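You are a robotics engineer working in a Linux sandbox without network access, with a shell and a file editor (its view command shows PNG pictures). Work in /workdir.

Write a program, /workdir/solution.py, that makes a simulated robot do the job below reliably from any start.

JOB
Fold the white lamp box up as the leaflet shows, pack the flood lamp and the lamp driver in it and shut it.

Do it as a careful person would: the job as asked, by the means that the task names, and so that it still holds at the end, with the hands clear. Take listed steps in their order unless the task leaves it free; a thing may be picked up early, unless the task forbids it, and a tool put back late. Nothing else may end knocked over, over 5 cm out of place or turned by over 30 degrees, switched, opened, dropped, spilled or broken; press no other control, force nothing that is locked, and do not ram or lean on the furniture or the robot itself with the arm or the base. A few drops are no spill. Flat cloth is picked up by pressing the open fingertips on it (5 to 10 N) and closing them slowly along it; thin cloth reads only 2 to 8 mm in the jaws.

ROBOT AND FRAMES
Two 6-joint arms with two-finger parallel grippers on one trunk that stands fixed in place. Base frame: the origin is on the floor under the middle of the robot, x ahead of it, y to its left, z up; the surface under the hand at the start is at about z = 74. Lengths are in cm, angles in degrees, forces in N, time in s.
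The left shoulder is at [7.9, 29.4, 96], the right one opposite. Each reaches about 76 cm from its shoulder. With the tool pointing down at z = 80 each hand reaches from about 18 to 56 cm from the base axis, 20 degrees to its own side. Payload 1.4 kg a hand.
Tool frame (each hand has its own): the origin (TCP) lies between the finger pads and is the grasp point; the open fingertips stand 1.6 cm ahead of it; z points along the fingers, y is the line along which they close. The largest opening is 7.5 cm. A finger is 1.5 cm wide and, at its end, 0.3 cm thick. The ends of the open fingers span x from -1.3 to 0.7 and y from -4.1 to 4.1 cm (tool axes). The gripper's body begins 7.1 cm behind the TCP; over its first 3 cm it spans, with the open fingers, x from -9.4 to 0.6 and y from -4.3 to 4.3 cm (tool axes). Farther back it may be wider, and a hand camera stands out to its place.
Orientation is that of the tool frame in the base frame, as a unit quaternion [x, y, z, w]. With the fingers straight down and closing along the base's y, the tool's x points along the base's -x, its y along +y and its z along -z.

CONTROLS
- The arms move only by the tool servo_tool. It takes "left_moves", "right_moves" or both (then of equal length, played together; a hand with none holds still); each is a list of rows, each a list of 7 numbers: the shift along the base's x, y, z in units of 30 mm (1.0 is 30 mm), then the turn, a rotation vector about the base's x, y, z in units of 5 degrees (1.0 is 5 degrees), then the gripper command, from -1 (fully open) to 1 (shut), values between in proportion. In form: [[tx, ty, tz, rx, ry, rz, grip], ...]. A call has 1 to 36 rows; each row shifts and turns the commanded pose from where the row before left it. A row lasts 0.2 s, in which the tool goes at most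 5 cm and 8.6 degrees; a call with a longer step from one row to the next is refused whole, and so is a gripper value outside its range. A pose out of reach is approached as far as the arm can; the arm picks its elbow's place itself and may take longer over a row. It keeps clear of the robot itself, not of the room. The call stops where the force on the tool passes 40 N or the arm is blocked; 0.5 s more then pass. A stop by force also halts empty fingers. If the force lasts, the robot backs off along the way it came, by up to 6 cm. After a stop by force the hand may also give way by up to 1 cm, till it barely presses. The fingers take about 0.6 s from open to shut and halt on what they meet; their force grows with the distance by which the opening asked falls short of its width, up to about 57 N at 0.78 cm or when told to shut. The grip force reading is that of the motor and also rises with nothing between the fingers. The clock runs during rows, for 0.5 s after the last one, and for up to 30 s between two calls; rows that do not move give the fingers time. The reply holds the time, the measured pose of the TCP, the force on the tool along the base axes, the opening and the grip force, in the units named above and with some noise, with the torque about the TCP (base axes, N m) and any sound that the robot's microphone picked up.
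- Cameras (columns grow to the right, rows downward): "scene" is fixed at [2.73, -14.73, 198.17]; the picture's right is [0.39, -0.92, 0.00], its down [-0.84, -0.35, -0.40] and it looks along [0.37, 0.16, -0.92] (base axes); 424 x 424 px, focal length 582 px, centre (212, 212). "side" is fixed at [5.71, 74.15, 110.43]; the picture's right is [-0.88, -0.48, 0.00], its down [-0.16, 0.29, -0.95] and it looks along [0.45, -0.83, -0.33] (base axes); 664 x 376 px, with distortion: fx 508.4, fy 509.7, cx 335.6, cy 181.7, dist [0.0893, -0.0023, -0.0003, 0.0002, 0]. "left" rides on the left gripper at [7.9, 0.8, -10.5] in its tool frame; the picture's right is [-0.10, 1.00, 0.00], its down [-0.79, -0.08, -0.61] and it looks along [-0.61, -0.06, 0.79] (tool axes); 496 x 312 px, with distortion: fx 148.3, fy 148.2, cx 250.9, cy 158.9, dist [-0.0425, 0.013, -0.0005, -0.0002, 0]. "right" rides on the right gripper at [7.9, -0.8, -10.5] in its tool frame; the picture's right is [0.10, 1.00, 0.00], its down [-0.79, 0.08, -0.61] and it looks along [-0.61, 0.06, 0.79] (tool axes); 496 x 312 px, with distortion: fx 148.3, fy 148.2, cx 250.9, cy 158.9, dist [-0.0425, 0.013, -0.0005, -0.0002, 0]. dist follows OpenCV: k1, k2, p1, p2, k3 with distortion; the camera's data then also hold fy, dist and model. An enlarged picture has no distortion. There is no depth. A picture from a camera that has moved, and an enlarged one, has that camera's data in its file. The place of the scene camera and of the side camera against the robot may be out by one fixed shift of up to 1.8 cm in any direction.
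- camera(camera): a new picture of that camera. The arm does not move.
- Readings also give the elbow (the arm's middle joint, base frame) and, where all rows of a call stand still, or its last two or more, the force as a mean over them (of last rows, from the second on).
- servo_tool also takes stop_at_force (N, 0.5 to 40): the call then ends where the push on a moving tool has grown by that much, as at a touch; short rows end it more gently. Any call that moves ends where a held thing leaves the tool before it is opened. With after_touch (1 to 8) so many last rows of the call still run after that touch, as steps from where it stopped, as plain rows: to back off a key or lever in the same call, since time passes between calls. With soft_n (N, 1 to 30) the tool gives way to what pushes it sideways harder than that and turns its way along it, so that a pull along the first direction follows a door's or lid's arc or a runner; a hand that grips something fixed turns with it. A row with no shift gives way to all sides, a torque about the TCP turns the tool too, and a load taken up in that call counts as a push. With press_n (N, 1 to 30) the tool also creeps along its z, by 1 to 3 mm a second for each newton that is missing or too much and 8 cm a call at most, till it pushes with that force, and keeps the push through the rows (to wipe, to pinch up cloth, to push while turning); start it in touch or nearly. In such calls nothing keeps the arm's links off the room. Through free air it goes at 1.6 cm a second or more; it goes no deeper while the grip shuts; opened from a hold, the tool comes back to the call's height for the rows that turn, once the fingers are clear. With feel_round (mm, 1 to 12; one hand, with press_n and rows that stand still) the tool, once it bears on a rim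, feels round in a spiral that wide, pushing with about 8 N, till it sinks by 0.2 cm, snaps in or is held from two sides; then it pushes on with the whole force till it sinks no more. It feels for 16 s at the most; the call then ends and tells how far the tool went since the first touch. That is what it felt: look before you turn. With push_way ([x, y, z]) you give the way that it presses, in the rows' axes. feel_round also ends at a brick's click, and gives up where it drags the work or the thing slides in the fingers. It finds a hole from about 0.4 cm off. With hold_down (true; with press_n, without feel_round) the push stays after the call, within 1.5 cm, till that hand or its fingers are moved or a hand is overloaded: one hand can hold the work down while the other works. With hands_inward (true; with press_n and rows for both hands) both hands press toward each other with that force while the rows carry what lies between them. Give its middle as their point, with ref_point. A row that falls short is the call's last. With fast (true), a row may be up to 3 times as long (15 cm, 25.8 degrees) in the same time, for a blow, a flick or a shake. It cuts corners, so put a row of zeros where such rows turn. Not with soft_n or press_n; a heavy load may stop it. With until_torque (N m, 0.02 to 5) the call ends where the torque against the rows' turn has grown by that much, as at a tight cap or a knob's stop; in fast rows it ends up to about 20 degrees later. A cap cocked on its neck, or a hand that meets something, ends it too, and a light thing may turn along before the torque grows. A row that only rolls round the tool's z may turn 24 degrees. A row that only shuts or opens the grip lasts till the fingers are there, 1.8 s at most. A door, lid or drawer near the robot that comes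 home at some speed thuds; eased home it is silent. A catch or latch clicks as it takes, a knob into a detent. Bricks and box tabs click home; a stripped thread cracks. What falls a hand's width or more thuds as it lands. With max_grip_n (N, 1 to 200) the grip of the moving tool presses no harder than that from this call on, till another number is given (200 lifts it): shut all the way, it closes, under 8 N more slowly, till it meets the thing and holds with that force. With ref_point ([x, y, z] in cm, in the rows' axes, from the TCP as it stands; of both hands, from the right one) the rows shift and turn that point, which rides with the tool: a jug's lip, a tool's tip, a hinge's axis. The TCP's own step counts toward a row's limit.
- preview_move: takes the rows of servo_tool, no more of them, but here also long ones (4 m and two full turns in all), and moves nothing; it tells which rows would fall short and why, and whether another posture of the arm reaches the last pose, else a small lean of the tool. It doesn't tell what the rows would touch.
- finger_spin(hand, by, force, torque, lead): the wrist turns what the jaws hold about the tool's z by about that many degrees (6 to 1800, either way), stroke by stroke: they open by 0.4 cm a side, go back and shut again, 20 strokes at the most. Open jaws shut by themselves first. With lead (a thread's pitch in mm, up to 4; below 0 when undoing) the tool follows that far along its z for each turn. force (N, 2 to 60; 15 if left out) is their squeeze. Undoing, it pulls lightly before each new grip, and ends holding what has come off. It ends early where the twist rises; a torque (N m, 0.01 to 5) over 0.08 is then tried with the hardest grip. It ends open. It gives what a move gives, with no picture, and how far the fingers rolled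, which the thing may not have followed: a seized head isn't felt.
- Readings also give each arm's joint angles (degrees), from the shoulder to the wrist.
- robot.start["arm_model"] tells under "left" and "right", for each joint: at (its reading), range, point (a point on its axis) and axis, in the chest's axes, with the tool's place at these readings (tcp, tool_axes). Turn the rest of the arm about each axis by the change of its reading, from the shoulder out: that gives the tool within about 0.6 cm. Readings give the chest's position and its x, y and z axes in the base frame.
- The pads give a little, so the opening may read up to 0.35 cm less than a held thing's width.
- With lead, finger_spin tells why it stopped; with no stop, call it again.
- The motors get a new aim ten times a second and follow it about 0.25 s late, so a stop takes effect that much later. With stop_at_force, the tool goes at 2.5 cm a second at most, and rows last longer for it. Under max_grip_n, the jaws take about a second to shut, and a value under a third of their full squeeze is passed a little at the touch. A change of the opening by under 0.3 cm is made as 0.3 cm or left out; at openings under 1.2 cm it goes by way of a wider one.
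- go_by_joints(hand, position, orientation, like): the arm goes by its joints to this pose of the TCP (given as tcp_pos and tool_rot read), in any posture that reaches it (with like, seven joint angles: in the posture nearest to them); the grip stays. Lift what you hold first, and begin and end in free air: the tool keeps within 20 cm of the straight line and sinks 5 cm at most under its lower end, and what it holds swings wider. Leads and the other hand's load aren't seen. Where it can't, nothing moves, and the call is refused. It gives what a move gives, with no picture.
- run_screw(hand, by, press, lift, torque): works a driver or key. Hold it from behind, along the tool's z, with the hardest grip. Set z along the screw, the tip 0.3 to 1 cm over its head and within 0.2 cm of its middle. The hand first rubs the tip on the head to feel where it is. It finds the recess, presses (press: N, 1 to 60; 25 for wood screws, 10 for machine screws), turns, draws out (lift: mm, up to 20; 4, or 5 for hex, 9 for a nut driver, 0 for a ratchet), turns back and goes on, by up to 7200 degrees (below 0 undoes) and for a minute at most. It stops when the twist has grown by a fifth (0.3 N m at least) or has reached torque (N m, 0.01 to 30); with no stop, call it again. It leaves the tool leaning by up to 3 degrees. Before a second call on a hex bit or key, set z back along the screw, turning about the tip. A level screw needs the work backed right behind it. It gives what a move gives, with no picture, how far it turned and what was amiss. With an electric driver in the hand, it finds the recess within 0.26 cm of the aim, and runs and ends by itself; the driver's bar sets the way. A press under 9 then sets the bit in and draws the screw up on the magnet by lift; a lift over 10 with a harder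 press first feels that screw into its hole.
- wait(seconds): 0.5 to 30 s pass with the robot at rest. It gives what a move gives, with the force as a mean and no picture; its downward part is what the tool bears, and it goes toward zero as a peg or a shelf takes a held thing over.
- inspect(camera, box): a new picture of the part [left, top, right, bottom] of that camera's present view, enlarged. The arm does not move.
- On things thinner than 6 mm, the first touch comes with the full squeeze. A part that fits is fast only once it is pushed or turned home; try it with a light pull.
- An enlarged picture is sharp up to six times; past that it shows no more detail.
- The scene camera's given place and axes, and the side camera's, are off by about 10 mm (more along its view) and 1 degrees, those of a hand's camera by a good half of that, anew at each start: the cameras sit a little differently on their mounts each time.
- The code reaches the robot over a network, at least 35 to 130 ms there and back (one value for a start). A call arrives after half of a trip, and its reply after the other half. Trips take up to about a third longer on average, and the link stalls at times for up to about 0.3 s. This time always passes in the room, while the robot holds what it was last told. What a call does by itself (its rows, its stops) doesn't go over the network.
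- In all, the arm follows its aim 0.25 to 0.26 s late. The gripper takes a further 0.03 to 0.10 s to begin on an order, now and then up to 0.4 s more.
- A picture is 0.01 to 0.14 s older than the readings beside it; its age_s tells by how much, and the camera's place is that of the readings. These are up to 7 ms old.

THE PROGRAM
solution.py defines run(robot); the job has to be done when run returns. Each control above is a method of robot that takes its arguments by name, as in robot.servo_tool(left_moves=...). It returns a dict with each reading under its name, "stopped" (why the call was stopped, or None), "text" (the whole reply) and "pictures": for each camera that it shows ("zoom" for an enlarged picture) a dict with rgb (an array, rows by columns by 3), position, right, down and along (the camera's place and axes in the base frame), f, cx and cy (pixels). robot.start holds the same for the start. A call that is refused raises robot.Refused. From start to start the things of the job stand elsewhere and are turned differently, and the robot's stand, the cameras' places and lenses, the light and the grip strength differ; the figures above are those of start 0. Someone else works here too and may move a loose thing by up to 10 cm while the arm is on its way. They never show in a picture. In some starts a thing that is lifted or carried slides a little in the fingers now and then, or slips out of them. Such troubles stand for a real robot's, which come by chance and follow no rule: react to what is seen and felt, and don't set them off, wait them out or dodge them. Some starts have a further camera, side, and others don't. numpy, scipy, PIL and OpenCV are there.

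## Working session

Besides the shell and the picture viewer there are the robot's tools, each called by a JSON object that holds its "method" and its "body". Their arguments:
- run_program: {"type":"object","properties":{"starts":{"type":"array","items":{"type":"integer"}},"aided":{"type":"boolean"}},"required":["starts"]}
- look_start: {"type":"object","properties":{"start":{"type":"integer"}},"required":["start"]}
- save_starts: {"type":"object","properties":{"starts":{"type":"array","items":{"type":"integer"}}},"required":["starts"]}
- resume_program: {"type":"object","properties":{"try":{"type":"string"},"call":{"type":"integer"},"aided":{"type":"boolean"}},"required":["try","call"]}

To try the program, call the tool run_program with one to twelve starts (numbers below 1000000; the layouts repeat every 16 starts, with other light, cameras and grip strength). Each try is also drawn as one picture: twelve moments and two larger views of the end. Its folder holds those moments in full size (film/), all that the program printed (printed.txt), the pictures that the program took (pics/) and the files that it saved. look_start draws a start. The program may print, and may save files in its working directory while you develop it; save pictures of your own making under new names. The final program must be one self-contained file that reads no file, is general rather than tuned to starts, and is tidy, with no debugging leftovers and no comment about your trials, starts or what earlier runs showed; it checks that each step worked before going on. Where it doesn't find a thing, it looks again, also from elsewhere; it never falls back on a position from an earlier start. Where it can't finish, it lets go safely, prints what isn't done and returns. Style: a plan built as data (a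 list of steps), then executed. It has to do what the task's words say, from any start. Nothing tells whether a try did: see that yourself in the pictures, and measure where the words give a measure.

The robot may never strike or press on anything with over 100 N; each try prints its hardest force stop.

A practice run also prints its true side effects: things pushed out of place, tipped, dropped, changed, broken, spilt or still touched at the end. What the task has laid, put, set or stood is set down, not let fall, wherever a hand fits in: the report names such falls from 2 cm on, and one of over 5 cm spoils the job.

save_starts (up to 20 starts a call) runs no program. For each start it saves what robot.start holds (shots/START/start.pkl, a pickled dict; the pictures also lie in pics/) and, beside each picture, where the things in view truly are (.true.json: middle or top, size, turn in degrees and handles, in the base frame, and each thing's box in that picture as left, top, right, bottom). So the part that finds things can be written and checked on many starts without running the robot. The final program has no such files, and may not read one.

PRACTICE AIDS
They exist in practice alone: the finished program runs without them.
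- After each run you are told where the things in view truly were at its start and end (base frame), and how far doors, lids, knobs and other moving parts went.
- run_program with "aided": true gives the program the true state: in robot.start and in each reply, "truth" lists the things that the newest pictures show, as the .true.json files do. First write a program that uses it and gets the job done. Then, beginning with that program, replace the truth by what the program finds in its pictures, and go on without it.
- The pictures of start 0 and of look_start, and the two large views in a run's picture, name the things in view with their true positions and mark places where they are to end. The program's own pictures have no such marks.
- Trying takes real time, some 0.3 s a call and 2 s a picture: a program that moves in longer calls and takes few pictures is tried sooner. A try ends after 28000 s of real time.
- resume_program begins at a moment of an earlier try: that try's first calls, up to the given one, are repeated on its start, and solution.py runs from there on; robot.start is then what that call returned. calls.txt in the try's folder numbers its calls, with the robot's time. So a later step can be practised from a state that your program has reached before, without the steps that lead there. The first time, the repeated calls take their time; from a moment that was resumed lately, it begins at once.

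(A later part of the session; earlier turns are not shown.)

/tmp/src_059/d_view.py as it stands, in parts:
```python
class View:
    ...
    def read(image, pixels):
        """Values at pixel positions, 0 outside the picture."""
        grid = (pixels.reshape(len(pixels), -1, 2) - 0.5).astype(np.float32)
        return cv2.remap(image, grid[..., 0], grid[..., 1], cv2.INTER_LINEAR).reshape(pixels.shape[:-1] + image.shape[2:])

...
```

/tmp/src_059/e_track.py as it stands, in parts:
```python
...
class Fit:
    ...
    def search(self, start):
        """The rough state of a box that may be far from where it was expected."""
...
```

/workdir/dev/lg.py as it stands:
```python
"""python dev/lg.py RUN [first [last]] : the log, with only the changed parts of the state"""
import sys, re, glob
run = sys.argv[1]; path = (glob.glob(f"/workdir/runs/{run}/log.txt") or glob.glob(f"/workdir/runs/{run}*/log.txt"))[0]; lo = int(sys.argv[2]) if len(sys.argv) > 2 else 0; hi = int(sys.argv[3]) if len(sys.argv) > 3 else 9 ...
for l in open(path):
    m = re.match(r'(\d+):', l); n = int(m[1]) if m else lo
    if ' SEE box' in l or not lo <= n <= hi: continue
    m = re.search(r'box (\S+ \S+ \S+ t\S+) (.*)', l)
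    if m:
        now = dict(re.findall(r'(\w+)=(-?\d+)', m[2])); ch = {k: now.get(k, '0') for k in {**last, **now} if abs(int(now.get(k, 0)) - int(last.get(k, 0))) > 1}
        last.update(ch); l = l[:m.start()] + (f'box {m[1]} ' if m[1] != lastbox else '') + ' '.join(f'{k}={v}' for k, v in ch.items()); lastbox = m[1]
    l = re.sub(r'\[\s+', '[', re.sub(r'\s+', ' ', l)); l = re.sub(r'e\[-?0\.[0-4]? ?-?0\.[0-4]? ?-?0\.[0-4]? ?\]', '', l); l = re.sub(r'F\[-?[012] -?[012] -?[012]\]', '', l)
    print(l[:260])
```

```bash
cd /workdir; for d in runs/060_*; do echo "== $d: $(grep -E 'FAILED|ALL DONE|CRASH' $d/log.txt | cut -c1-150)"; grep ' DO ' $d/log.txt | awk '{printf "%s ", $3}'; echo; done; grep -n "DO 29" runs/060_start300/log.txt; python dev/lg.py 060_start300 300 | cut -c1-220
```

```text
== runs/060_start202: 322:655s ALL DONE box 40.1 -0.6 2 t0 front=89 back=91 lid=91 tuck=88 lfe=90 lbe=90 lw=89 lo=90 lt=93 li=86 rfe=89 rbe=90 rw=90 ro=90 rt=94 ri=86
0 1 3 3 3 4 5 6 7 8 9 10 11 12 13 14 15 16 17 18 22 23 24 25 27 28 29 29 30 31 32 
== runs/060_start204: 285:573s FAILED 19 lock the right side wall could not roll the right side wall over the ears box 40.6 -0.8 -5 t0 front=85 back=84 tuck=4 lfe=95 lbe=92
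0 1 2 3 4 5 6 7 8 9 10 11 12 13 14 15 16 17 18 18 18 19 19 19 19 
== runs/060_start205: 314:603s ALL DONE box 40.4 -1.6 0 t0 front=89 back=91 lid=91 tuck=88 lfe=90 lbe=90 lw=89 lo=90 lt=87 li=92 rfe=90 rbe=90 rw=89 ro=90 rt=91 ri=89
0 1 2 3 4 5 6 7 8 9 10 11 12 13 14 15 16 17 18 22 23 24 25 27 28 29 30 31 32 
== runs/060_start298: 322:659s ALL DONE box 40.3 -0.5 2 t0 front=89 back=91 lid=91 tuck=88 lfe=90 lbe=90 lw=89 lo=90 lt=87 li=92 rfe=90 rbe=90 rw=91 ro=90 rt=89 ri=90
0 1 3 3 3 4 5 6 7 8 9 10 11 12 13 14 15 16 17 18 22 23 24 25 27 28 29 30 31 32 
== runs/060_start300: 386:736s FAILED 32 shut the lid could not shut the lid box 33.4 0.9 -21 t0 front=90 back=91 lid=10 tuck=70 lfe=90 lbe=90 lw=75 lo=90 lt=96 li=84 rfe=9
0 1 2 3 4 5 6 7 8 9 10 11 12 13 14 15 16 17 18 22 23 24 25 27 28 29 30 31 32 32 32 32 32 
== runs/060_start301: 331:641s ALL DONE box 40.6 -1.1 0 t0 front=89 back=91 lid=91 tuck=88 lfe=90 lbe=90 lw=89 lo=90 lt=95 li=85 rfe=90 rbe=90 rw=90 ro=90 rt=94 ri=85
0 1 2 3 4 5 6 7 8 9 10 11 12 13 14 15 16 17 18 19 22 23 24 25 26 27 28 29 30 31 32 
270:283:504s DO 29 fold the left wing in
300:545s l[5.1 5. 9.7]F[-1 3 0] box 39.7 -0.3 -1 t0 front=89 back=90 lfe=90 lbe=90 lw=145 lo=90 lt=90 li=89 rfe=90 rbe=90 ro=90 rt=94 ri=86
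301:549s l[2.1 20.9 15.3] lw=79
302:552s l[-3.2 21.6 13.9] 
304:552s SAW (38.6,-0.2,-1.0) err -0.5 0.1 0.2 tuck+15 rw+5 0.002/0.74 
304:552s DO 30 fold the tuck flap 
305:556s l[6.7 1.9 19.8]e[-0.2 -0.1 -0.5] box 39.7 -0.2 -1 t0 
306:560s l[2.2 2.2 14.4]e[0.8 0.2 0.1]F[-3 2 2] tuck=121
307:563s l[0.1 17.2 22. ] tuck=63
309:563s SAW (38.6,-0.1,-1.1) err -0.5 0.2 0.1 0.003/0.75 
309:563s DO 31 fold the right wing in 
310:568s r[2.3 -21.1 15.2] 
311:571s l[-5.2 6.2 8.9] r[2.1 -21.1 15. ] 
312:573s l[-5.1 4.2 4.4] 
313:576s l[-4.8 4. 4.4]F[0 2 3] box 39.7 -0.2 0 t0 
315:576s SAW (38.7,-0.3,-0.8) err -0.4 0.1 -0.7 0.001/0.66 
316:578s r[7.4 -15.7 9.9]e[-0.2 -0.2 -0.6] 
317:580s r[7.4 -11.1 9.7] 
318:586s r[4.8 -4.7 10. ] rw=163
319:590s r[2.1 -20.9 15.3] 
320:593s r[-3. -21.4 13.8] 
322:593s SAW (38.8,-0.2,-1.1) err -0.3 0.1 -1.0 rw-77 0.001/0.74 
322:593s CP after 31 
322:593s DO 32 shut the lid 
323:598s l[-5.2 19.5 15.2] rw=90
325:598s SAW (38.8,0.1,-0.7) err -0.3 0.4 -0.5 0.000/0.77 
326:602s l[-1.6 16. 21.9] r[7.1 -0.9 13.5] 
327:603s l[2.5 -1.4 19.8] 
328:607s l[0.5 -1.1 14.5]e[1.1 -0.1 0.7] tuck=113 lid=10
329:608s r[4.6 -1.1 13.6]F[3 0 -1] 
330:612s l[-3.4 -1.3 8.3]e[0.9 -0.3 0.7] r[2.1 -0.4 11.6]e[4. 0.5 2.5]F[4 -2 6] box 39.6 -0.2 0 t5 lt=97 li=83 tuck=121 lid=24
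331:614s l[-8.1 -0.6 8.6] box 39.5 -0.2 0 t9 tuck=70
332:616s l[-5.8 18.3 13.7] 
333:618s r[-1.1 -1.8 5.2]e[1.3 -0.8 -1.3] box 33.3 0.2 -9 t0 tuck=68 lid=11
335:626s r[-1.7 -18. 14. ] box 32.4 0.5 -13 t0 
336:629s l[-7.1 23.9 16. ] r[-6.7 -24.2 16. ] 
338:629s SAW (31.2,0.4,-14.7) err -0.6 0.0 -1.6 0.001/0.76 
338:629s DO 32 set the box square before the robot 
339:636s r[-5.6 -3.5 7.8]e[-0.4 -0.7 -0.2] l[-6. 33.4 16. ] tuck=70 lid=9
340:639s r[-5.2 -2.6 3.9]F[2 1 3] box 32.7 0.0 -17 t10 front=87 lt=95
341:643s r[5.1 -2.1 9. ] box 40.8 -0.1 1 t0 front=89 tuck=64
342:646s r[6.8 -15.3 12.8] l[-5. 23.2 15.7] 
344:646s SAW (39.7,-0.2,0.7) err -0.5 -0.0 -0.1 0.000/0.71 
344:646s DO 32 shut the lid 
346:646s SAW (39.7,-0.2,0.8) err -0.5 -0.0 -0.1 0.000/0.71 
347:652s l[-1.7 15.9 22.1] r[5.9 -1. 13.6]e[-0.3 0. -0.5] 
348:653s l[0.7 -1.6 19.4]e[0.2 -0.6 0.3] 
349:657s l[-0.5 -1.1 13.7]e[0.9 -0.1 0.7]F[0 2 3] tuck=112 lid=19
350:658s r[3.4 -1.2 13.6] 
351:662s l[-3.3 -1.4 8.3]e[0.9 -0.4 0.7] r[2.1 -0.5 11.7]e[3.9 0.6 2.7]F[6 -1 7] box 40.7 -0.1 2 t6 lw=77 lt=98 tuck=121 lid=24
352:663s l[-8.4 -0.7 8.5]e[-0.4 0.3 -0.5] box 40.6 -0.1 2 t9 tuck=71
353:665s l[-6. 18.1 13.9] box 40.5 -0.1 2 t9 
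354:667s r[-1.4 -2.1 4.8]e[1. -1.1 -1.7] box 34.2 0.3 -13 t0 lt=96 lid=10
356:675s r[-1.9 -18.1 14.1] box 33.5 0.6 -15 t0 
357:678s l[-7.2 24.5 15.8] r[-8.1 -23.5 15.9] 
359:678s SAW (32.6,0.4,-14.9) err -0.3 -0.1 0.2 0.000/0.79 
359:678s DO 32 set the box square before the robot 
360:685s r[-5.5 -3.5 7.4]e[-0.4 -0.7 -0.6] l[-7.6 33.2 16. ] lid=8
361:688s r[-5.2 -2.6 4. ] box 34.1 0.2 -17 t10 
362:692s r[3.6 -2.6 9.2] box 40.4 -0.3 0 t0 tuck=63
363:695s r[5.6 -15.8 13. ] l[-6.6 22.8 15.9] 
366:697s l[-7.9 24.1 15.9] r[-7.5 -24.1 15.7]e[0.5 -0.1 -0.3] 
368:697s SAW (39.3,-0.5,-1.0) err -0.5 -0.1 -0.8 0.018/0.68! 0.001/0.77 
368:697s DO 32 shut the lid 
370:697s SAW (39.3,-0.5,-0.9) err -0.5 -0.1 -0.8 0.000/0.78 
371:706s l[-1.7 16. 21.9] r[6.3 -0.8 13.3]e[0. 0.2 -0.7] 
372:707s l[0.7 -1.4 19.2] 
373:711s l[-0.6 -1.1 13.7]e[0.8 -0.1 0.6] tuck=112 lid=19
374:712s r[3.7 -1.1 13.4] 
375:716s l[-3.4 -1.4 8.3]e[0.8 -0.4 0.7] r[2.2 -0.5 11.7]e[4.1 0.5 2.6]F[6 -1 7] box 40.3 -0.3 0 t5 lt=98 tuck=118 lid=24
376:717s l[-8.3 -0.8 8.4]e[-0.3 0.2 -0.6] box 40.2 -0.3 0 t9 tuck=71
377:719s l[-6.1 17.7 13.7] lw=75
378:721s r[-1.6 -2. 4.8]e[0.8 -1. -1.7] box 33.9 0.6 -20 t0 lid=10
380:729s r[-1.6 -18. 13.9] box 33.4 0.9 -21 t0 lt=96
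381:732s l[-7.6 24.4 15.9] r[-6.9 -23.4 15.9] 
383:732s SAW (32.7,0.8,-21.1) err -0.1 0.0 0.0 0.000/0.80 
384:736s l[-9.2 21.4 16. ] r[8.2 -23.5 16. ] 
386:736s SAW (32.7,0.8,-21.3) err -0.1 -0.0 -0.2 0.000/0.80 
386:736s FAILED 32 shut the lid could not shut the lid 
386:736s CP failed 
```

```bash
cd /workdir; cat > /tmp/wings.py <<'E'
import re,glob,sys
for d in sorted(glob.glob('runs/05[1-4]_*')+glob.glob('runs/06*')):
    try: L=open(d+'/log.txt').read().split('\n')
    except: continue
    step=None; out=[]; cur=None
    for i,l in enumerate(L):
        m=re.search(r' DO (\d+) (.*)',l)
        if m:
            step=m[2]
            if 'wing' in step: cur=[ 'lw' if 'left' in step else 'rw',0,None,None,None]; out.append(cur)
            else: cur=None
            if 'shut the lid' in step: out.append('SHUT')
        if cur:
            w=re.search(cur[0]+r'=(-?\d+)',l)
            if w and int(w[1])>cur[1]:
                cur[1]=int(w[1]); cur[4]=re.search(r'[lr]\[(.*?)\]e\[(.*?)\]F\[(.*?)\]',l); cur[4]=cur[4] and ' '.join(cur[4][2].split())
            if ' SEE ' in l and w: cur[2]=int(w[1])
            if ' SAW ' in l:
                e=re.search(cur[0]+r'([+-]\d+)',l); cur[3]=e and int(e[1]); cur[5:]=[re.search(r'err (\S+ \S+ \S+)',l)[1]] if 'err' in l else []
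        if out and out[-1]=='SHUT' and ' SEE ' in l:
            out[-1]='SHUT(%s,%s)'%tuple((re.search(k+r'=(-?\d+)',l) or [0,0])[1] for k in('lw','rw'))
    print(d[5:], *[o if isinstance(o,str) else f"{o[0]}:{o[1]}>{o[2]}"+(f"({o[3]:+d})" if o[3] else '') for o in out], 'OK' if any('ALL DONE' in l for l in L) else 'FAIL')
E
python /tmp/wings.py; python dev/lg.py 060_start300 283 302 | cut -c1-200
```

```text
051_start64 lw:164>89 rw:163>163(-75) SHUT(89,90) OK
051_start65 lw:161>89(+5) rw:162>162(-71) SHUT(89,88) OK
051_start66 lw:159>87 rw:163>163(-78) SHUT(87,89) OK
051_start67 FAIL
051_start69 lw:164>90(+5) rw:162>162(-74) SHUT(90,89) OK
051_start71 FAIL
051_start74 FAIL
051_start75 lw:162>88 rw:158>158(-73) SHUT(88,86) OK
051_start76 FAIL
051_start77 lw:166>91 rw:164>164(-77) SHUT(91,90) OK
051_start78 lw:167>91(+5) rw:163>163(-75) SHUT(91,90) OK
051_start79 lw:162>89 rw:161>161(-75) SHUT(89,88) OK
052_start80 lw:162>89 rw:162>162(-74) SHUT(89,89) OK
052_start81 lw:161>88 rw:163>163(-76) SHUT(88,89) OK
052_start83 lw:164>90 rw:158>158(-73) SHUT(90,86) OK
052_start84 lw:164>90 rw:161>161(-74) SHUT(90,88) OK
052_start85 lw:164>90 rw:162>162(-77) SHUT(90,88) OK
052_start86 lw:161>88(+5) rw:163>163(-77) SHUT(88,89) OK
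052_start87 lw:168>92(+6) rw:160>160(-69) SHUT(92,87) OK
052_start88 lw:161>88 rw:162>162(-76) SHUT(88,89) OK
052_start89 lw:165>90 rw:165>165(-77) SHUT(90,91) OK
052_start90 lw:163>89 rw:164>164(-75) SHUT(89,90) OK
052_start92 lw:163>89 rw:162>162(-72) SHUT(89,88) OK
052_start94 lw:1>1(+6) lw:170>93(+5) rw:161>161(-74) SHUT(93,88) OK
053_start101 lw:166>91 rw:161>161(-77) SHUT(91,88) OK
053_start103 lw:165>90 rw:162>162(-71) SHUT(90,89) OK
053_start104 FAIL
053_start106 lw:161>88 rw:164>164(-76) SHUT(88,90) OK
053_start107 lw:162>88(+6) rw:162>162(-74) SHUT(88,88) OK
053_start108 FAIL
053_start109 lw:165>90(+5) rw:165>165(-78) SHUT(90,91) OK
053_start111 lw:160>88 rw:161>161(-75) SHUT(88,89) OK
053_start120 lw:162>88 rw:162>162(-75) SHUT(88,88) OK
053_start123 lw:166>90 rw:160>160(-74) SHUT(90,87) OK
053_start98 lw:164>89 rw:163>163(-75) SHUT(89,91) OK
053_start99 lw:164>90(+5) rw:162>162(-73) SHUT(90,90) OK
054_start104 lw:161>89 FAIL
054_start108 FAIL
054_start124 lw:161>88 rw:162>162(-75) SHUT(88,89) OK
054_start127 lw:162>88 rw:159>159(-73) SHUT(88,88) SHUT(88,88) OK
054_start129 lw:164>90(+5) rw:162>162(-74) SHUT(90,89) OK
054_start130 lw:162>89 rw:163>163(-76) SHUT(89,91) OK
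054_start132 lw:163>89(+5) rw:163>163(-76) SHUT(89,90) OK
054_start133 lw:167>91(+5) rw:168>168(-83) SHUT(91,90) OK
054_start135 lw:167>91(+6) rw:162>162(-72) SHUT(91,89) OK
054_start136 lw:166>90 FAIL
054_start137 lw:168>92 rw:165>165(-77) SHUT(92,91) OK
054_start140 FAIL
060_start202 lw:135>73 lw:163>89 rw:164>90 SHUT(89,90) OK
060_start204 FAIL
060_start205 lw:163>89(+5) rw:162>162(-77) SHUT(89,88) OK
060_start298 lw:160>88 rw:165>165(-72) SHUT(88,91) OK
060_start300 lw:145>79 rw:163>163(-77) SHUT(79,90) SHUT(78,89) SHUT(77,89) FAIL
060_start301 lw:164>90(+5) rw:164>164(-77) SHUT(90,90) OK
283:504s SAW (38.3,-0.5,0.4) err -0.9 0.0 -0.5 tuck+18 lw+5 0.005/0.71 
283:504s CP after 28 box 39.8 -0.4 1 t0 front=89 back=89 lfe=89 lbe=89 lo=90 lt=90 li=89 rfe=89 rbe=89 ro=90 rt=94 ri=86
283:504s DO 29 fold the left wing in 
284:509s r[4.8 -16.3 11.6] l[2. 20.9 15.1] 
285:511s r[5.1 -6.1 9.9] 
286:515s r[5.4 -6. 10. ] box 39.7 -0.3 0 t0 
289:519s r[2.2 -20.9 15.4] 
290:522s l[-6.1 24.5 15.9] r[-6.3 -23.3 16. ] 
292:522s SAW (38.3,-0.4,-0.4) err -0.8 0.0 -0.3 tuck+16 lw+6 rw+5 0.000/0.53! 0.006/0.71 
293:529s r[5. -16.2 11.7] l[1.9 20.7 15.1] 
294:531s r[5.2 -6.1 10.2] 
295:535s r[5.5 -6.1 10.1] 
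297:535s SAW (38.5,0.8,-1.1) err -0.6 1.2 -1.0 tuck+16 lw+5 rw+5 0.000/0.53 
298:538s l[7.6 15.4 10.2] box 39.7 -0.3 -1 t0 
299:539s l[7.4 11.1 9.9] 
300:545s l[5.1 5. 9.7]F[-1 3 0] lw=145
301:549s l[2.1 20.9 15.3] lw=79
302:552s l[-3.2 21.6 13.9] 
```

```bash
cd /workdir; grep -E " DO (1[3-9])" runs/060_start204/log.txt; python dev/lg.py 060_start204 160 250 | cut -c1-220
```

```text
144:264s DO 13 set the front wall upright
155:289s DO 14 set the back wall upright
160:301s DO 15 lift the end of the right side wall
167:317s DO 16 raise the right side wall
175:332s DO 17 crease the top of the right side wall
183:350s DO 18 roll the right side wall over the ears
195:374s DO 18 roll the right side wall over the ears
207:398s DO 18 roll the right side wall over the ears
224:433s DO 19 lock the right side wall
245:490s DO 19 roll the right side wall over the ears
257:515s DO 19 roll the right side wall over the ears
269:540s DO 19 roll the right side wall over the ears
160:301s SAW (40.2,-0.5,-1.1) err -0.2 0.2 0.3 0.000/0.84 
160:301s DO 15 lift the end of the right side wall 
161:306s r[-2.7 -22.1 0.8]e[-0.2 0.5 -0.2] box 41.1 -0.6 -1 t0 front=89 back=91 tuck=4 lfe=95 lbe=92 rfe=97 rbe=85
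162:308s r[-2.6 -22.3 -0.3]F[2 1 13] 
163:313s r[-2.6 -21.1 -0.2]e[-0.1 0.5 -0.2]F[-2 -13 6] 
164:316s r[-2.6 -17.4 5.6]e[-0.1 -0.9 0.8]F[-4 -5 8] rt=2 ri=69
165:317s r[-2.4 -24.1 4.7]e[0.1 -0.5 -0.3] rt=0 ri=32
167:317s SAW (40.1,-0.3,-1.2) err -0.3 0.3 0.2 0.000/0.79 
167:317s DO 16 raise the right side wall 
168:322s r[-2.4 -19. 2.4] 
169:324s r[-2.1 -18.4 2.7]e[-0.1 0.7 0.4]F[0 0 3] ri=42
170:328s r[-3.5 -15.3 8.7]e[-1.6 -0.4 -0.3] box 40.7 -0.7 -4 t8 back=82 rt=3 ri=23 ro=42
171:329s TEXT stopped in row 3 (left hand): the force on the tool passed its limit at 40 N (the readings are from after the stop); the commanded pose is now the measured one 
172:331s l[-1.2 4.1 -0.1]e[-0.9 0.3 -0.3]F[0 0 17] box 40.6 -0.8 -5 t0 front=84 rt=1 ri=17
173:332s r[-1.6 -17.6 12.8]e[0.4 -0.5 0.6] 
175:332s SAW (39.7,-0.5,-4.3) err -0.3 0.3 1.0 ri-5 0.000/0.83 
175:332s DO 17 crease the top of the right side wall 
177:338s r[-2.2 -15.5 3.8]e[-0.5 0.1 -0.5] 
178:341s r[-1.4 -6.5 7.8]e[0.3 0. 0.8] rfe=101 rbe=97 ri=56 ro=91
179:344s r[-2. -6.1 5.5]e[-0.3 0.5 -0.6]F[3 0 19] rfe=112 rbe=100 ri=27
181:350s r[-1.7 -10.8 8.9] rfe=97 rbe=85 ri=45 ro=52
183:350s SAW (39.6,-0.6,-4.5) err -0.3 0.3 0.9 0.000/0.86 
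183:350s DO 18 roll the right side wall over the ears 
184:355s r[-1.4 -7.6 5.4] rbe=89 rt=44 ro=88
185:360s r[-1.6 -8.1 3. ] rfe=91 rbe=92 rt=74 ri=95 ro=90
186:361s r[-1.5 -8.6 3.1] rbe=90 rt=72 ri=108
187:362s r[-1.5 -8.5 3.1] 
188:364s r[-1.9 -8.6 2.8]F[1 1 16] 
189:365s r[-2.1 -8.7 2.6]e[-0.5 -0.3 -0.4]F[2 1 19] 
190:367s r[-2.2 -8.8 2.5]e[-0.6 -0.4 -0.5]F[2 2 21] 
192:371s r[-1.4 -8.4 3. ] rfe=89 rt=64 ri=96
193:374s r[-3.1 -21.8 14. ] rbe=85 rt=44
195:374s SAW (39.7,-0.6,-4.4) err -0.3 0.3 0.9 rfe+5 ro-36 ri-35 0.000/0.83 
195:374s DO 18 roll the right side wall over the ears 
196:380s r[-1.6 -7.6 5.2] rbe=89 ri=64 ro=88
197:384s r[-1.6 -8. 2.9] rt=67 ri=100
198:385s r[-1.5 -8.5 3. ]F[3 3 -2] rt=71 ri=109 ro=90
199:386s r[-1.5 -8.5 3. ] 
200:388s r[-1.9 -8.6 2.7]F[1 1 14] 
201:390s r[-1.9 -8.7 2.6]F[1 1 16] 
202:391s r[-2.2 -8.8 2.4]e[-0.6 -0.4 -0.6]F[3 1 21] 
204:395s r[-1.3 -8.3 2.9] rt=64 ri=96
205:398s r[-3.3 -21.7 13.8] rbe=85 rt=44
207:398s SAW (39.7,-0.6,-4.5) err -0.2 0.3 0.9 ro-36 ri-33 0.000/0.84 
207:398s DO 18 roll the right side wall over the ears 
208:404s r[-1.2 -7.6 5.3]e[0.5 -0.1 0.3] rbe=89 ri=65 ro=87
209:408s r[-1.6 -8.1 2.8] rt=67 ri=101 ro=89
210:410s r[-1.5 -8.5 3.1] rt=69 ri=110
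211:412s r[-1.5 -8.6 3.1] 
212:414s r[-1.9 -8.7 2.7]F[0 1 13] 
213:415s r[-2. -8.7 2.7]F[2 0 16] 
214:416s r[-2.3 -8.9 2.5]e[-0.6 -0.5 -0.5]F[2 1 21] rt=71
216:420s r[-1.3 -8.3 2.9] rt=64 ri=96
217:423s r[-2.9 -21.6 13.8] rbe=85 rt=44
219:423s SAW (39.7,-0.5,-4.5) err -0.3 0.3 0.9 ro-37 ri-33 0.000/0.83 
220:430s l[-4.8 21.5 13.6]e[-0.7 0.3 -0.4] ri=66 ro=52
222:433s l[-9.5 23.9 16.1] r[-5.6 -23.7 16.1] 
224:433s SAW (39.6,-0.5,-5.1) err -0.3 0.3 0.3 rfe+6 ro+7 ri+81 0.000/0.72 
224:433s DO 19 lock the right side wall 
225:448s l[-1.3 3.9 4.7] r[-2.7 -21.3 14.3] 
226:449s l[-0.6 4.1 1.1] 
227:451s l[-1. 4.2 -0.1]F[-1 0 15] 
229:451s SAW (39.7,-0.6,-4.7) err -0.2 0.3 0.7 rfe+5 ri+75 0.001/0.76 
230:455s r[-1.8 -6.3 8.2] 
231:458s r[-2.2 -6.2 6.1]e[-0.5 0.4 -0. ]F[2 5 18] rfe=92 rbe=98 rt=33 ri=83 ro=54
233:464s r[-1.3 -10.7 9.4] back=84 rfe=95 rbe=85 rt=41 ri=66 ro=47
234:466s r[-1.8 -6.3 8.3] 
235:469s r[-2.1 -6.7 5.3]e[-0.4 -0.1 -0.8]F[1 3 27] rbe=90 rt=39 ri=81 ro=42
237:475s r[-1.4 -10.8 9.3] rbe=85 rt=43 ri=66 ro=40
238:477s r[-1.5 -6.5 8.4] 
239:480s TEXT right hand out of reach, approached as far as the arm can: row 13 (row 13: the arm would meet the robot's body; short by 0.4 cm and 1.0 degrees) 
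239:480s r[-2.1 -7. 4.8]e[-0.5 -0.3 -1.3]F[1 0 32] back=86 rbe=88 rt=48 ri=76 ro=33
241:487s r[-1.3 -10.7 9.2] rbe=85 rt=44 ri=66 ro=40
243:490s r[-3.2 -21.5 14. ] 
245:490s SAW (39.7,-0.6,-4.5) err -0.2 0.3 0.8 0.001/0.86 
245:490s DO 19 roll the right side wall over the ears 
246:496s r[-1.7 -7.7 5.4] rbe=89 ro=84
247:500s r[-1.7 -8.1 2.8] rfe=89 rt=67 ri=101 ro=89
248:502s r[-1.6 -8.6 3. ] rt=70 ri=110
249:503s r[-1.6 -8.5 3. ] 
250:505s r[-2. -8.7 2.6]F[1 2 14] 
```

```bash
cd /workdir; grep -E "^(16[6-9]|17[0-9]|18[0-9]|19[0-5]):" runs/060_start204/log.txt | cut -c1-250; echo; cat > /tmp/roll.py <<'E'
import re,glob
for d in sorted(glob.glob('runs/05[2-4]_*')+glob.glob('runs/06*')):
    try: L=open(d+'/log.txt').read().split('\n')
    except: continue
    out=[];on=None;last=''
    for l in L:
        m=re.search(r' DO (\d+) (.*)',l)
        if m:
            on=None
            if m[2].startswith('roll'):
                s=m[2].split()[2][0]; g=lambda k,l: (re.search(' '+k+r'=(-?\d+)',l) or [0,0])[1]
                on=[s,f"f{g('front',last)} b{g('back',last)}",0,False,'']; out.append(on)
            if m[2].startswith('lock'): out.append(['LOCK'])
        if on and 'click' in l: on[3]=True
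        if on and not on[3] and re.search(r'  [lr]\[',l):
            on[2]+=1
            if on[2]==4: on[4]=f"{g(on[0]+'o',l)},{g(on[0]+'t',l)},{g(on[0]+'i',l)} f{g('front',l)} b{g('back',l)}"
        if 'box ' in l and 'front=' in l: last=l
    print(d[5:],' | '.join(' '.join(map(str,o)) for o in out))
E
python /tmp/roll.py
```

```text
167:317s SAW (40.1,-0.3,-1.2) err -0.3 0.3 0.2 0.000/0.79
167:317s SEE box 41.1 -0.6 -1 t0 front=89 back=91 tuck=4 lfe=95 lbe=92 rfe=97 rbe=85 ri=32
167:317s DO 16 raise the right side wall
168:322s   r[ -2.4 -19.    2.4]e[-0.4  0.2  0.1]F[0 0 1] box 41.1 -0.6 -1 t0 front=89 back=91 tuck=4 lfe=95 lbe=92 rfe=97 rbe=85 ri=32
169:324s   r[ -2.1 -18.4   2.7]e[-0.1  0.7  0.4]F[0 0 3] box 41.1 -0.6 -1 t0 front=89 back=91 tuck=4 lfe=95 lbe=92 rfe=97 rbe=85 ri=42
170:328s   r[ -3.5 -15.3   8.7]e[-1.6 -0.4 -0.3]F[ 1 -1  0] box 40.7 -0.7 -4 t8 front=89 back=82 tuck=4 lfe=95 lbe=92 rfe=97 rbe=85 ro=42 rt=3 ri=23
171:329s   TEXT stopped in row 3 (left hand): the force on the tool passed its limit at 40 N (the readings are from after the stop); the commanded pose is now the measured one
172:331s   l[-1.2  4.1 -0.1]e[-0.9  0.3 -0.3]F[ 0  0 17] box 40.6 -0.8 -5 t0 front=84 back=81 tuck=4 lfe=95 lbe=92 rfe=97 rbe=85 ro=42 rt=1 ri=17
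173:332s   r[ -1.6 -17.6  12.8]e[ 0.4 -0.5  0.6]F[ 0  0 -1] box 40.6 -0.8 -5 t0 front=84 back=81 tuck=4 lfe=95 lbe=92 rfe=97 rbe=85 ro=42 rt=1 ri=16
175:332s SAW (39.7,-0.5,-4.3) err -0.3 0.3 1.0 ri-5 0.000/0.83
175:332s SEE box 40.6 -0.8 -5 t0 front=84 back=81 tuck=4 lfe=95 lbe=92 rfe=97 rbe=85 ro=42 rt=1 ri=16
175:332s DO 17 crease the top of the right side wall
177:338s   r[ -2.2 -15.5   3.8]e[-0.5  0.1 -0.5]F[ 0 -1  0] box 40.6 -0.8 -5 t0 front=84 back=81 tuck=4 lfe=95 lbe=92 rfe=97 rbe=85 ro=42 rt=1 ri=16
178:341s   r[-1.4 -6.5  7.8]e[0.3 0.  0.8]F[-1 -2  2] box 40.6 -0.8 -5 t0 front=84 back=81 tuck=4 lfe=95 lbe=92 rfe=101 rbe=97 ro=91 rt=1 ri=56
179:344s   r[-2.  -6.1  5.5]e[-0.3  0.5 -0.6]F[ 3  0 19] box 40.6 -0.8 -5 t0 front=84 back=81 tuck=4 lfe=95 lbe=92 rfe=112 rbe=100 ro=92 rt=1 ri=27
181:350s   r[ -1.7 -10.8   8.9]e[-0.   0.2 -0.1]F[ 0  0 -1] box 40.6 -0.8 -5 t0 front=85 back=81 tuck=4 lfe=95 lbe=92 rfe=97 rbe=85 ro=52 rt=1 ri=45
183:350s SAW (39.6,-0.6,-4.5) err -0.3 0.3 0.9 0.000/0.86
183:350s SEE box 40.6 -0.8 -5 t0 front=85 back=81 tuck=4 lfe=95 lbe=92 rfe=97 rbe=85 ro=52 rt=44 ri=45
183:350s DO 18 roll the right side wall over the ears
184:355s   r[-1.4 -7.6  5.4]e[ 0.3 -0.   0.4]F[ 0 -2  2] box 40.6 -0.8 -5 t0 front=85 back=81 tuck=4 lfe=95 lbe=92 rfe=97 rbe=89 ro=88 rt=44 ri=45
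185:360s   r[-1.6 -8.1  3. ]e[ 0.1 -0.1  0.2]F[ 0 -1  0] box 40.6 -0.8 -5 t0 front=85 back=81 tuck=4 lfe=95 lbe=92 rfe=91 rbe=92 ro=90 rt=74 ri=95
186:361s   r[-1.5 -8.6  3.1]e[ 0.2 -0.2  0.1]F[ 2  1 -1] box 40.6 -0.8 -5 t0 front=85 back=82 tuck=4 lfe=95 lbe=92 rfe=90 rbe=90 ro=90 rt=72 ri=108
187:362s   r[-1.5 -8.5  3.1]e[ 0.2 -0.2  0.1]F[2 1 0] box 40.6 -0.8 -5 t0 front=85 back=82 tuck=4 lfe=95 lbe=92 rfe=90 rbe=90 ro=90 rt=71 ri=109
188:364s   r[-1.9 -8.6  2.8]e[-0.2 -0.3 -0.2]F[ 1  1 16] box 40.6 -0.8 -5 t0 front=85 back=82 tuck=4 lfe=95 lbe=92 rfe=90 rbe=90 ro=90 rt=71 ri=109
189:365s   r[-2.1 -8.7  2.6]e[-0.5 -0.3 -0.4]F[ 2  1 19] box 40.6 -0.8 -5 t0 front=85 back=82 tuck=4 lfe=95 lbe=92 rfe=90 rbe=90 ro=90 rt=71 ri=109
190:367s   r[-2.2 -8.8  2.5]e[-0.6 -0.4 -0.5]F[ 2  2 21] box 40.6 -0.8 -5 t0 front=85 back=82 tuck=4 lfe=95 lbe=92 rfe=90 rbe=90 ro=90 rt=71 ri=109
192:371s   r[-1.4 -8.4  3. ]e[ 0.3 -0.1  0.2]F[ 0  1 -1] box 40.6 -0.8 -5 t0 front=85 back=82 tuck=4 lfe=95 lbe=92 rfe=89 rbe=89 ro=89 rt=64 ri=96
193:374s   r[ -3.1 -21.8  14. ]e[-0.1 -0.3 -0. ]F[1 1 0] box 40.6 -0.8 -5 t0 front=85 back=82 tuck=4 lfe=95 lbe=92 rfe=89 rbe=85 ro=89 rt=44 ri=96
195:374s SAW (39.7,-0.6,-4.4) err -0.3 0.3 0.9 rfe+5 ro-36 ri-35 0.000/0.83
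195:374s SEE box 40.6 -0.8 -5 t0 front=85 back=82 tuck=4 lfe=95 lbe=92 rfe=89 rbe=85 ro=89 rt=44 ri=96
195:374s DO 18 roll the right side wall over the ears

052_start80 r f85 b84 7 True 90,74,106 f85 b83 | l f88 b88 6 True 90,74,107 f88 b88
052_start81 r f86 b86 7 True 90,76,105 f86 b85 | l f88 b88 8 True 90,78,102 f88 b88
052_start83 r f90 b86 7 True 90,73,106 f89 b85 | l f89 b88 6 True 90,76,105 f89 b88
052_start84 r f91 b84 7 True 90,75,105 f91 b84 | l f90 b89 7 True 90,73,108 f89 b89
052_start85 r f90 b84 5 True 90,75,105 f89 b83 | l f88 b88 6 True 90,75,105 f88 b88
052_start86 r f88 b84 7 True 90,72,107 f88 b84 | l f88 b88 8 True 90,74,106 f88 b88
052_start87 r f91 b84 6 True 90,72,108 f91 b84 | l f89 b88 7 True 90,72,107 f89 b88
052_start88 r f89 b85 7 True 90,79,101 f89 b85 | l f89 b88 7 True 90,73,106 f89 b88
052_start89 r f85 b85 7 True 90,73,107 f85 b84 | l f88 b88 7 True 90,72,106 f88 b88
052_start90 r f86 b83 11 False 90,73,107 f86 b83 | LOCK | l f88 b88 8 True 90,73,106 f88 b88
052_start92 r f84 b83 9 False 90,69,111 f84 b83 | LOCK | l f88 b88 7 True 90,77,103 f88 b88
052_start94 r f90 b83 7 True 90,73,107 f90 b83 | l f88 b89 10 False 90,72,107 f88 b89 | LOCK
053_start101 r f89 b85 7 True 90,73,106 f89 b84 | l f88 b88 6 True 90,73,106 f88 b88
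053_start103 r f89 b85 6 True 90,72,106 f89 b85 | l f88 b88 7 True 90,79,101 f88 b88
053_start104 
053_start106 r f87 b83 9 False 90,72,108 f87 b83 | LOCK | l f88 b88 8 True 90,74,106 f88 b88
053_start107 r f88 b84 7 True 90,74,106 f88 b84 | l f90 b89 9 False 90,73,108 f90 b89 | LOCK
053_start108 
053_start109 r f86 b84 7 True 90,75,106 f86 b84 | l f88 b88 7 True 90,74,106 f88 b88
053_start111 r f86 b84 6 True 90,72,108 f86 b83 | l f88 b88 7 True 90,73,106 f88 b88
053_start120 r f88 b81 7 True 90,73,108 f88 b82 | l f88 b88 7 True 90,73,105 f88 b88
053_start123 r f90 b85 7 True 90,73,105 f90 b84 | l f87 b88 6 True 90,73,107 f87 b88
053_start98 r f91 b86 7 True 90,72,106 f91 b85 | l f91 b89 7 True 90,74,106 f91 b89
053_start99 r f88 b84 6 True 90,73,107 f88 b84 | l f88 b88 8 True 90,72,106 f88 b88
054_start104 r f88 b85 7 True 90,73,106 f88 b84 | l f88 b88 8 True 90,73,106 f88 b88
054_start108 
054_start124 r f85 b82 9 False 90,72,109 f85 b82 | r f85 b82 9 False 90,71,109 f85 b82 | LOCK | l f88 b88 8 True 90,72,106 f88 b88
054_start127 r f90 b84 7 True 90,73,106 f90 b84 | l f88 b89 7 True 90,75,105 f88 b89
054_start129 r f89 b85 9 False 90,73,108 f89 b85 | LOCK | l f89 b88 6 True 90,72,108 f89 b88
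054_start130 r f86 b85 6 True 90,72,106 f86 b85 | l f88 b88 7 True 90,79,101 f88 b88
054_start132 r f87 b86 6 True 90,72,106 f87 b85 | l f88 b88 6 True 90,72,107 f88 b88
054_start133 r f90 b83 7 True 90,74,105 f89 b83 | l f88 b88 7 True 90,72,107 f88 b88
054_start135 r f90 b86 6 True 90,73,107 f89 b86 | l f89 b88 6 True 90,71,110 f89 b88
054_start136 r f90 b85 7 True 90,74,106 f90 b85 | l f90 b88 5 True 90,72,109 f89 b89
054_start137 r f90 b84 7 True 90,73,107 f90 b84 | l f88 b89 7 True 90,72,106 f88 b89
054_start140 
060_start202 r f85 b83 7 True 90,75,105 f85 b83 | l f88 b88 6 True 90,74,106 f88 b88
060_start204 r f85 b81 9 False 90,71,109 f85 b82 | r f85 b82 9 False 90,71,110 f84 b82 | r f84 b82 11 False 90,70,110 f84 b82 | LOCK | r f85 b87 9 False 90,69,111 f85 b86 | r f85 b86 9 False 90,70,111 f85 b85 | r f85 b85 11 False 90,69,111 f85 b85
060_start205 r f88 b83 7 True 90,74,106 f88 b83 | l f89 b88 7 True 90,69,111 f89 b88
060_start298 r f89 b84 7 True 90,72,107 f88 b83 | l f88 b88 8 True 90,73,106 f88 b88
060_start300 r f89 b84 7 True 90,72,107 f89 b84 | l f88 b88 7 True 90,73,106 f88 b88
060_start301 r f85 b83 10 False 90,73,107 f85 b83 | LOCK | l f88 b88 10 False 90,73,107 f88 b88 | LOCK
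```

```bash
cd /workdir; for r in 060_start300 060_start301 054_start124 060_start205; do echo == $r; awk '/ DO 18/{f=1} / DO 2[0-2]/{f=0} f' runs/$r/log.txt | sed -E 's/ (tuck|lfe|lbe|lw|rw|lid)=-?[0-9]+//g; s/box [0-9.]+ -?[0-9.]+ //; s/  +/ /g' | grep -v SEE | cut -c1-170; done
```

```text
== 060_start300
181:346s DO 18 roll the right side wall over the ears
182:351s r[-1.2 -7.8 5.2]e[ 0.5 -0.2 0.2]F[-1 0 1] -2 t0 front=89 back=84 rfe=92 rbe=88 ro=84 rt=51 ri=46
183:355s r[-1.6 -8.1 3. ]e[ 0.1 -0.2 0.2]F[ 0 -1 0] -2 t0 front=89 back=84 rfe=92 rbe=90 ro=90 rt=85 ri=83
184:357s TEXT stopped in row 3 (right hand): the held thing left the tool; the commanded pose is now the measured one
185:358s l[-0.9 3.9 -0.1]e[-0.7 0.2 -0.3]F[ 0 -1 17] -2 t0 front=89 back=84 rfe=91 rbe=90 ro=90 rt=72 ri=107
186:359s r[-1.5 -8.4 3.2]e[ 0.2 -0.1 0.2]F[1 0 1] -2 t0 front=89 back=84 rfe=91 rbe=90 ro=90 rt=72 ri=107
187:360s r[-1.5 -8.5 3.2]e[ 0.2 -0.1 0.2]F[1 0 1] -2 t0 front=89 back=84 rfe=90 rbe=90 ro=90 rt=72 ri=108
188:362s r[-2. -8.6 2.8]e[-0.3 -0.2 -0.2]F[ 1 0 14] -2 t0 front=89 back=84 rfe=90 rbe=90 ro=90 rt=73 ri=108
189:364s r[-2.1 -8.6 2.7]e[-0.4 -0.3 -0.3]F[ 3 0 17] -2 t0 front=89 back=84 rfe=90 rbe=90 ro=90 rt=73 ri=107
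190:365s TEXT heard: click
190:365s r[-2.3 -8.7 2.3]e[-0.7 -0.4 -0.7]F[ 2 1 22] -2 t0 front=89 back=88 rfe=90 rbe=90 ro=90 rt=96 ri=84
192:369s r[-1.4 -8.3 3. ]e[ 0.3 -0. 0.2]F[0 0 0] -2 t0 front=88 back=88 rfe=89 rbe=89 ro=90 rt=95 ri=85
193:372s r[ -3.4 -21.9 13.7]e[-0.4 -0.4 -0.3]F[ 0 -1 -1] -2 t0 front=88 back=88 rfe=89 rbe=89 ro=90 rt=95 ri=85
195:372s SAW (39.4,-0.4,-2.5) err -0.5 0.2 -0.3 0.000/0.81
195:372s CP after 19 -2 t0 front=88 back=88 rfe=89 rbe=89 ro=90 rt=95 ri=85
== 060_start301
169:344s DO 18 roll the right side wall over the ears
170:349s r[-1.5 -7.6 5.1]e[ 0.2 -0. 0.1]F[-1 -1 0] -5 t0 front=85 back=83 rfe=94 rbe=89 ro=85 rt=50 ri=44
171:353s r[-1.6 -7.9 2.9]e[0.1 0. 0.1]F[ 0 -1 -1] -5 t0 front=85 back=83 rfe=92 rbe=92 ro=90 rt=86 ri=82
172:354s TEXT stopped in row 3 (right hand): the held thing left the tool; the commanded pose is now the measured one
173:356s l[-1. 4.3 -0.1]e[-1. 0.5 -0.3]F[-2 -1 16] -5 t0 front=85 back=83 rfe=90 rbe=90 ro=90 rt=73 ri=107
174:356s r[-1.6 -8.3 3. ]e[0.1 0.1 0. ]F[ 4 2 -2] -5 t0 front=85 back=83 rfe=90 rbe=90 ro=90 rt=73 ri=107
175:358s r[-1.6 -8.2 3. ]e[0.1 0.1 0. ]F[3 1 0] -5 t0 front=85 back=83 rfe=90 rbe=90 ro=90 rt=73 ri=108
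176:360s r[-2. -8.4 2.7]e[-0.3 -0. -0.3]F[ 2 1 12] -5 t0 front=85 back=83 rfe=90 rbe=90 ro=90 rt=73 ri=107
177:361s r[-2. -8.4 2.5]e[-0.3 -0. -0.5]F[ 2 2 17] -5 t0 front=85 back=83 rfe=90 rbe=90 ro=90 rt=73 ri=107
178:362s r[-2.3 -8.6 2.3]e[-0.6 -0.2 -0.7]F[ 3 0 22] -5 t0 front=85 back=83 rfe=90 rbe=89 ro=90 rt=74 ri=106
180:366s r[-1.5 -8.3 2.9]e[0.2 0. 0.1]F[ 0 0 -1] -5 t0 front=85 back=83 rfe=89 rbe=89 ro=90 rt=78 ri=101
181:369s r[ -3.2 -21.8 13.7]e[-0.3 -0.3 -0.3]F[1 0 0] -5 t0 front=85 back=83 rfe=89 rbe=89 ro=90 rt=78 ri=101
183:369s SAW (39.5,-0.9,-4.3) err -0.4 0.0 0.2 ri+8 0.000/0.81
183:369s DO 19 lock the right side wall
185:375s r[-1.8 -6.6 8.1]e[-0.1 -0. 0.1]F[-1 0 1] -5 t0 front=85 back=83 rfe=89 rbe=89 ro=90 rt=78 ri=101
186:378s TEXT heard: click
186:378s r[-2.4 -6.9 5.4]e[-0.8 -0.2 -0.7]F[-1 -3 25] -5 t0 front=85 back=83 rfe=91 rbe=91 ro=90 rt=90 ri=90
188:384s r[ -1.8 -10.9 8.8]e[-0.1 0.1 -0.2]F[ 0 0 -1] -5 t0 front=88 back=88 rfe=89 rbe=89 ro=90 rt=95 ri=84
189:386s r[ -2.7 -21.2 14.3]e[0.3 0.3 0.3]F[-1 0 -1] -5 t0 front=88 back=88 rfe=89 rbe=89 ro=90 rt=95 ri=84
191:386s SAW (39.6,-0.9,-4.1) err -0.3 0.1 0.4 0.001/0.82
191:386s CP after 19 -5 t0 front=88 back=88 rfe=89 rbe=89 ro=90 rt=95 ri=84
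== 054_start124
201:401s DO 18 roll the right side wall over the ears
202:406s r[-1.6 -7.5 5. ]e[0.1 0.1 0. ]F[ 0 -2 2] -3 t0 front=85 back=82 rfe=95 rbe=88 ro=82 rt=46 ri=44
203:410s r[-1.4 -7.8 2.9]e[0.3 0.1 0.1]F[ 0 -2 1] -3 t0 front=85 back=82 rfe=90 rbe=90 ro=89 rt=81 ri=86
204:412s r[-1.3 -8.4 3. ]e[ 0.4 -0. 0. ]F[ 3 2 -2] -3 t0 front=85 back=82 rfe=90 rbe=90 ro=90 rt=72 ri=108
205:413s r[-1.3 -8.4 3. ]e[ 0.4 -0. 0. ]F[3 3 0] -3 t0 front=85 back=82 rfe=90 rbe=90 ro=90 rt=72 ri=109
206:415s r[-1.7 -8.4 2.7]e[-0. -0.1 -0.3]F[ 2 1 16] -3 t0 front=85 back=82 rfe=90 rbe=90 ro=90 rt=72 ri=108
207:416s r[-1.9 -8.6 2.5]e[-0.3 -0.2 -0.5]F[ 1 2 17] -3 t0 front=85 back=82 rfe=90 rbe=90 ro=90 rt=72 ri=108
208:418s r[-2.1 -8.6 2.4]e[-0.4 -0.2 -0.6]F[ 3 2 20] -3 t0 front=85 back=82 rfe=90 rbe=89 ro=90 rt=76 ri=105
210:422s r[-1.2 -8.2 3. ]e[0.5 0.2 0.2]F[-1 0 -1] -3 t0 front=85 back=82 rfe=89 rbe=89 ro=89 rt=66 ri=94
211:426s r[ -3. -21.9 13.9]e[ 0. -0.4 -0.1]F[ 1 0 -1] -3 t0 front=85 back=82 rfe=89 rbe=86 ro=89 rt=46 ri=94
213:426s SAW (39.3,-0.3,-2.8) err -0.5 0.2 1.1 ro-37 ri-34 0.000/0.79
213:426s DO 18 roll the right side wall over the ears
214:431s r[-1.6 -7.5 5.1]e[0.1 0.1 0.1]F[-2 -1 1] -3 t0 front=85 back=82 rfe=89 rbe=88 ro=83 rt=46 ri=63
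215:435s r[-1.6 -7.9 2.8]e[0.1 0. 0. ]F[ 0 -1 0] -3 t0 front=85 back=82 rfe=89 rbe=89 ro=89 rt=72 ri=98
216:437s r[-1.5 -8.4 3. ]e[ 0.2 -0. -0. ]F[3 2 0] -3 t0 front=85 back=82 rfe=90 rbe=90 ro=90 rt=71 ri=109
217:438s r[-1.5 -8.4 3. ]e[ 0.2 -0.1 -0. ]F[3 2 0] -3 t0 front=85 back=82 rfe=90 rbe=90 ro=90 rt=71 ri=109
218:440s r[-1.9 -8.5 2.6]e[-0.2 -0.1 -0.4]F[ 0 1 13] -3 t0 front=85 back=82 rfe=90 rbe=90 ro=90 rt=71 ri=109
219:441s r[-2. -8.6 2.5]e[-0.3 -0.2 -0.5]F[ 2 2 17] -3 t0 front=85 back=82 rfe=90 rbe=90 ro=90 rt=71 ri=109
220:442s r[-2.2 -8.7 2.3]e[-0.5 -0.3 -0.7]F[ 1 2 21] -3 t0 front=85 back=82 rfe=90 rbe=90 ro=90 rt=79 ri=102
222:447s r[-1.4 -8.4 2.9]e[ 0.3 -0. 0.1]F[ 0 0 -1] -3 t0 front=84 back=83 rfe=89 rbe=89 ro=90 rt=81 ri=99
223:450s r[ -3.2 -21.5 13.9]e[-0.2 0. -0.1]F[1 1 0] -3 t0 front=84 back=83 rfe=89 rbe=89 ro=90 rt=81 ri=99
225:450s SAW (39.3,-0.3,-2.8) err -0.5 0.2 1.1 ri+7 0.000/0.77
225:450s DO 19 lock the right side wall
226:457s r[-1.8 -6.6 8.1]e[-0.1 0. 0.1]F[0 0 1] -3 t0 front=84 back=83 rfe=89 rbe=89 ro=90 rt=81 ri=99
227:459s TEXT heard: click
227:459s r[-2.4 -6.8 5.4]e[-0.7 -0.2 -0.7]F[-3 -2 26] -3 t0 front=85 back=83 rfe=91 rbe=91 ro=90 rt=88 ri=91
229:466s r[ -1.8 -11.1 8.6]e[-0.1 -0.1 -0.4]F[ 0 0 -1] -3 t0 front=88 back=88 rfe=89 rbe=89 ro=90 rt=94 ri=85
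230:468s r[ -2.7 -21.2 14.2]e[0.3 0.3 0.2]F[ 0 0 -1] -3 t0 front=88 back=88 rfe=89 rbe=89 ro=90 rt=94 ri=85
232:468s SAW (39.3,-0.2,-2.8) err -0.5 0.2 1.1 0.002/0.78
232:468s CP after 19 -3 t0 front=88 back=88 rfe=89 rbe=89 ro=90 rt=94 ri=85
== 060_start205
169:342s DO 18 roll the right side wall over the ears
170:347s r[-1.7 -7.8 5.1]e[-0. -0.2 0.1]F[-1 -1 0] -4 t0 front=88 back=83 rfe=92 rbe=88 ro=81 rt=50 ri=44
171:351s r[-1.6 -7.9 2.9]e[0.1 0. 0.1]F[ 0 0 -2] -4 t0 front=88 back=83 rfe=90 rbe=89 ro=90 rt=85 ri=83
172:353s TEXT stopped in row 3 (right hand): the held thing left the tool; the commanded pose is now the measured one
173:354s l[-0.9 4.2 -0.2]e[-0.9 0.3 -0.4]F[-1 -2 16] -4 t0 front=88 back=83 rfe=90 rbe=90 ro=90 rt=72 ri=107
174:355s r[-1.6 -8.3 3.2]e[0.1 0.1 0.2]F[-1 0 -2] -4 t0 front=88 back=83 rfe=90 rbe=90 ro=90 rt=74 ri=106
175:356s r[-1.6 -8.3 3.2]e[0.1 0.1 0.2]F[0 0 0] -4 t0 front=88 back=83 rfe=90 rbe=90 ro=90 rt=74 ri=106
176:358s r[-2.1 -8.3 2.8]e[-0.4 0.1 -0.2]F[ 2 0 14] -4 t0 front=88 back=83 rfe=90 rbe=90 ro=90 rt=74 ri=106
177:360s r[-2.3 -8.4 2.6]e[-0.6 -0. -0.4]F[ 2 1 18] -4 t0 front=88 back=83 rfe=90 rbe=90 ro=90 rt=75 ri=105
178:361s TEXT heard: click
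178:361s r[-2.5 -8.5 2.3]e[-0.8 -0.1 -0.7]F[ 4 1 22] -4 t0 front=88 back=83 rfe=90 rbe=90 ro=90 rt=89 ri=92
180:365s r[-1.6 -8.3 3. ]e[0.1 0. 0.2]F[ 0 0 -1] -4 t0 front=88 back=88 rfe=89 rbe=89 ro=90 rt=91 ri=88
181:368s r[ -3.1 -21.9 13.9]e[-0.1 -0.4 -0.1]F[0 0 0] -4 t0 front=88 back=88 rfe=89 rbe=89 ro=90 rt=91 ri=88
183:368s SAW (39.8,-0.9,-3.7) err -0.3 0.1 -0.4 0.000/0.82
183:368s CP after 19 -4 t0 front=88 back=88 rfe=89 rbe=89 ro=90 rt=91 ri=88
```

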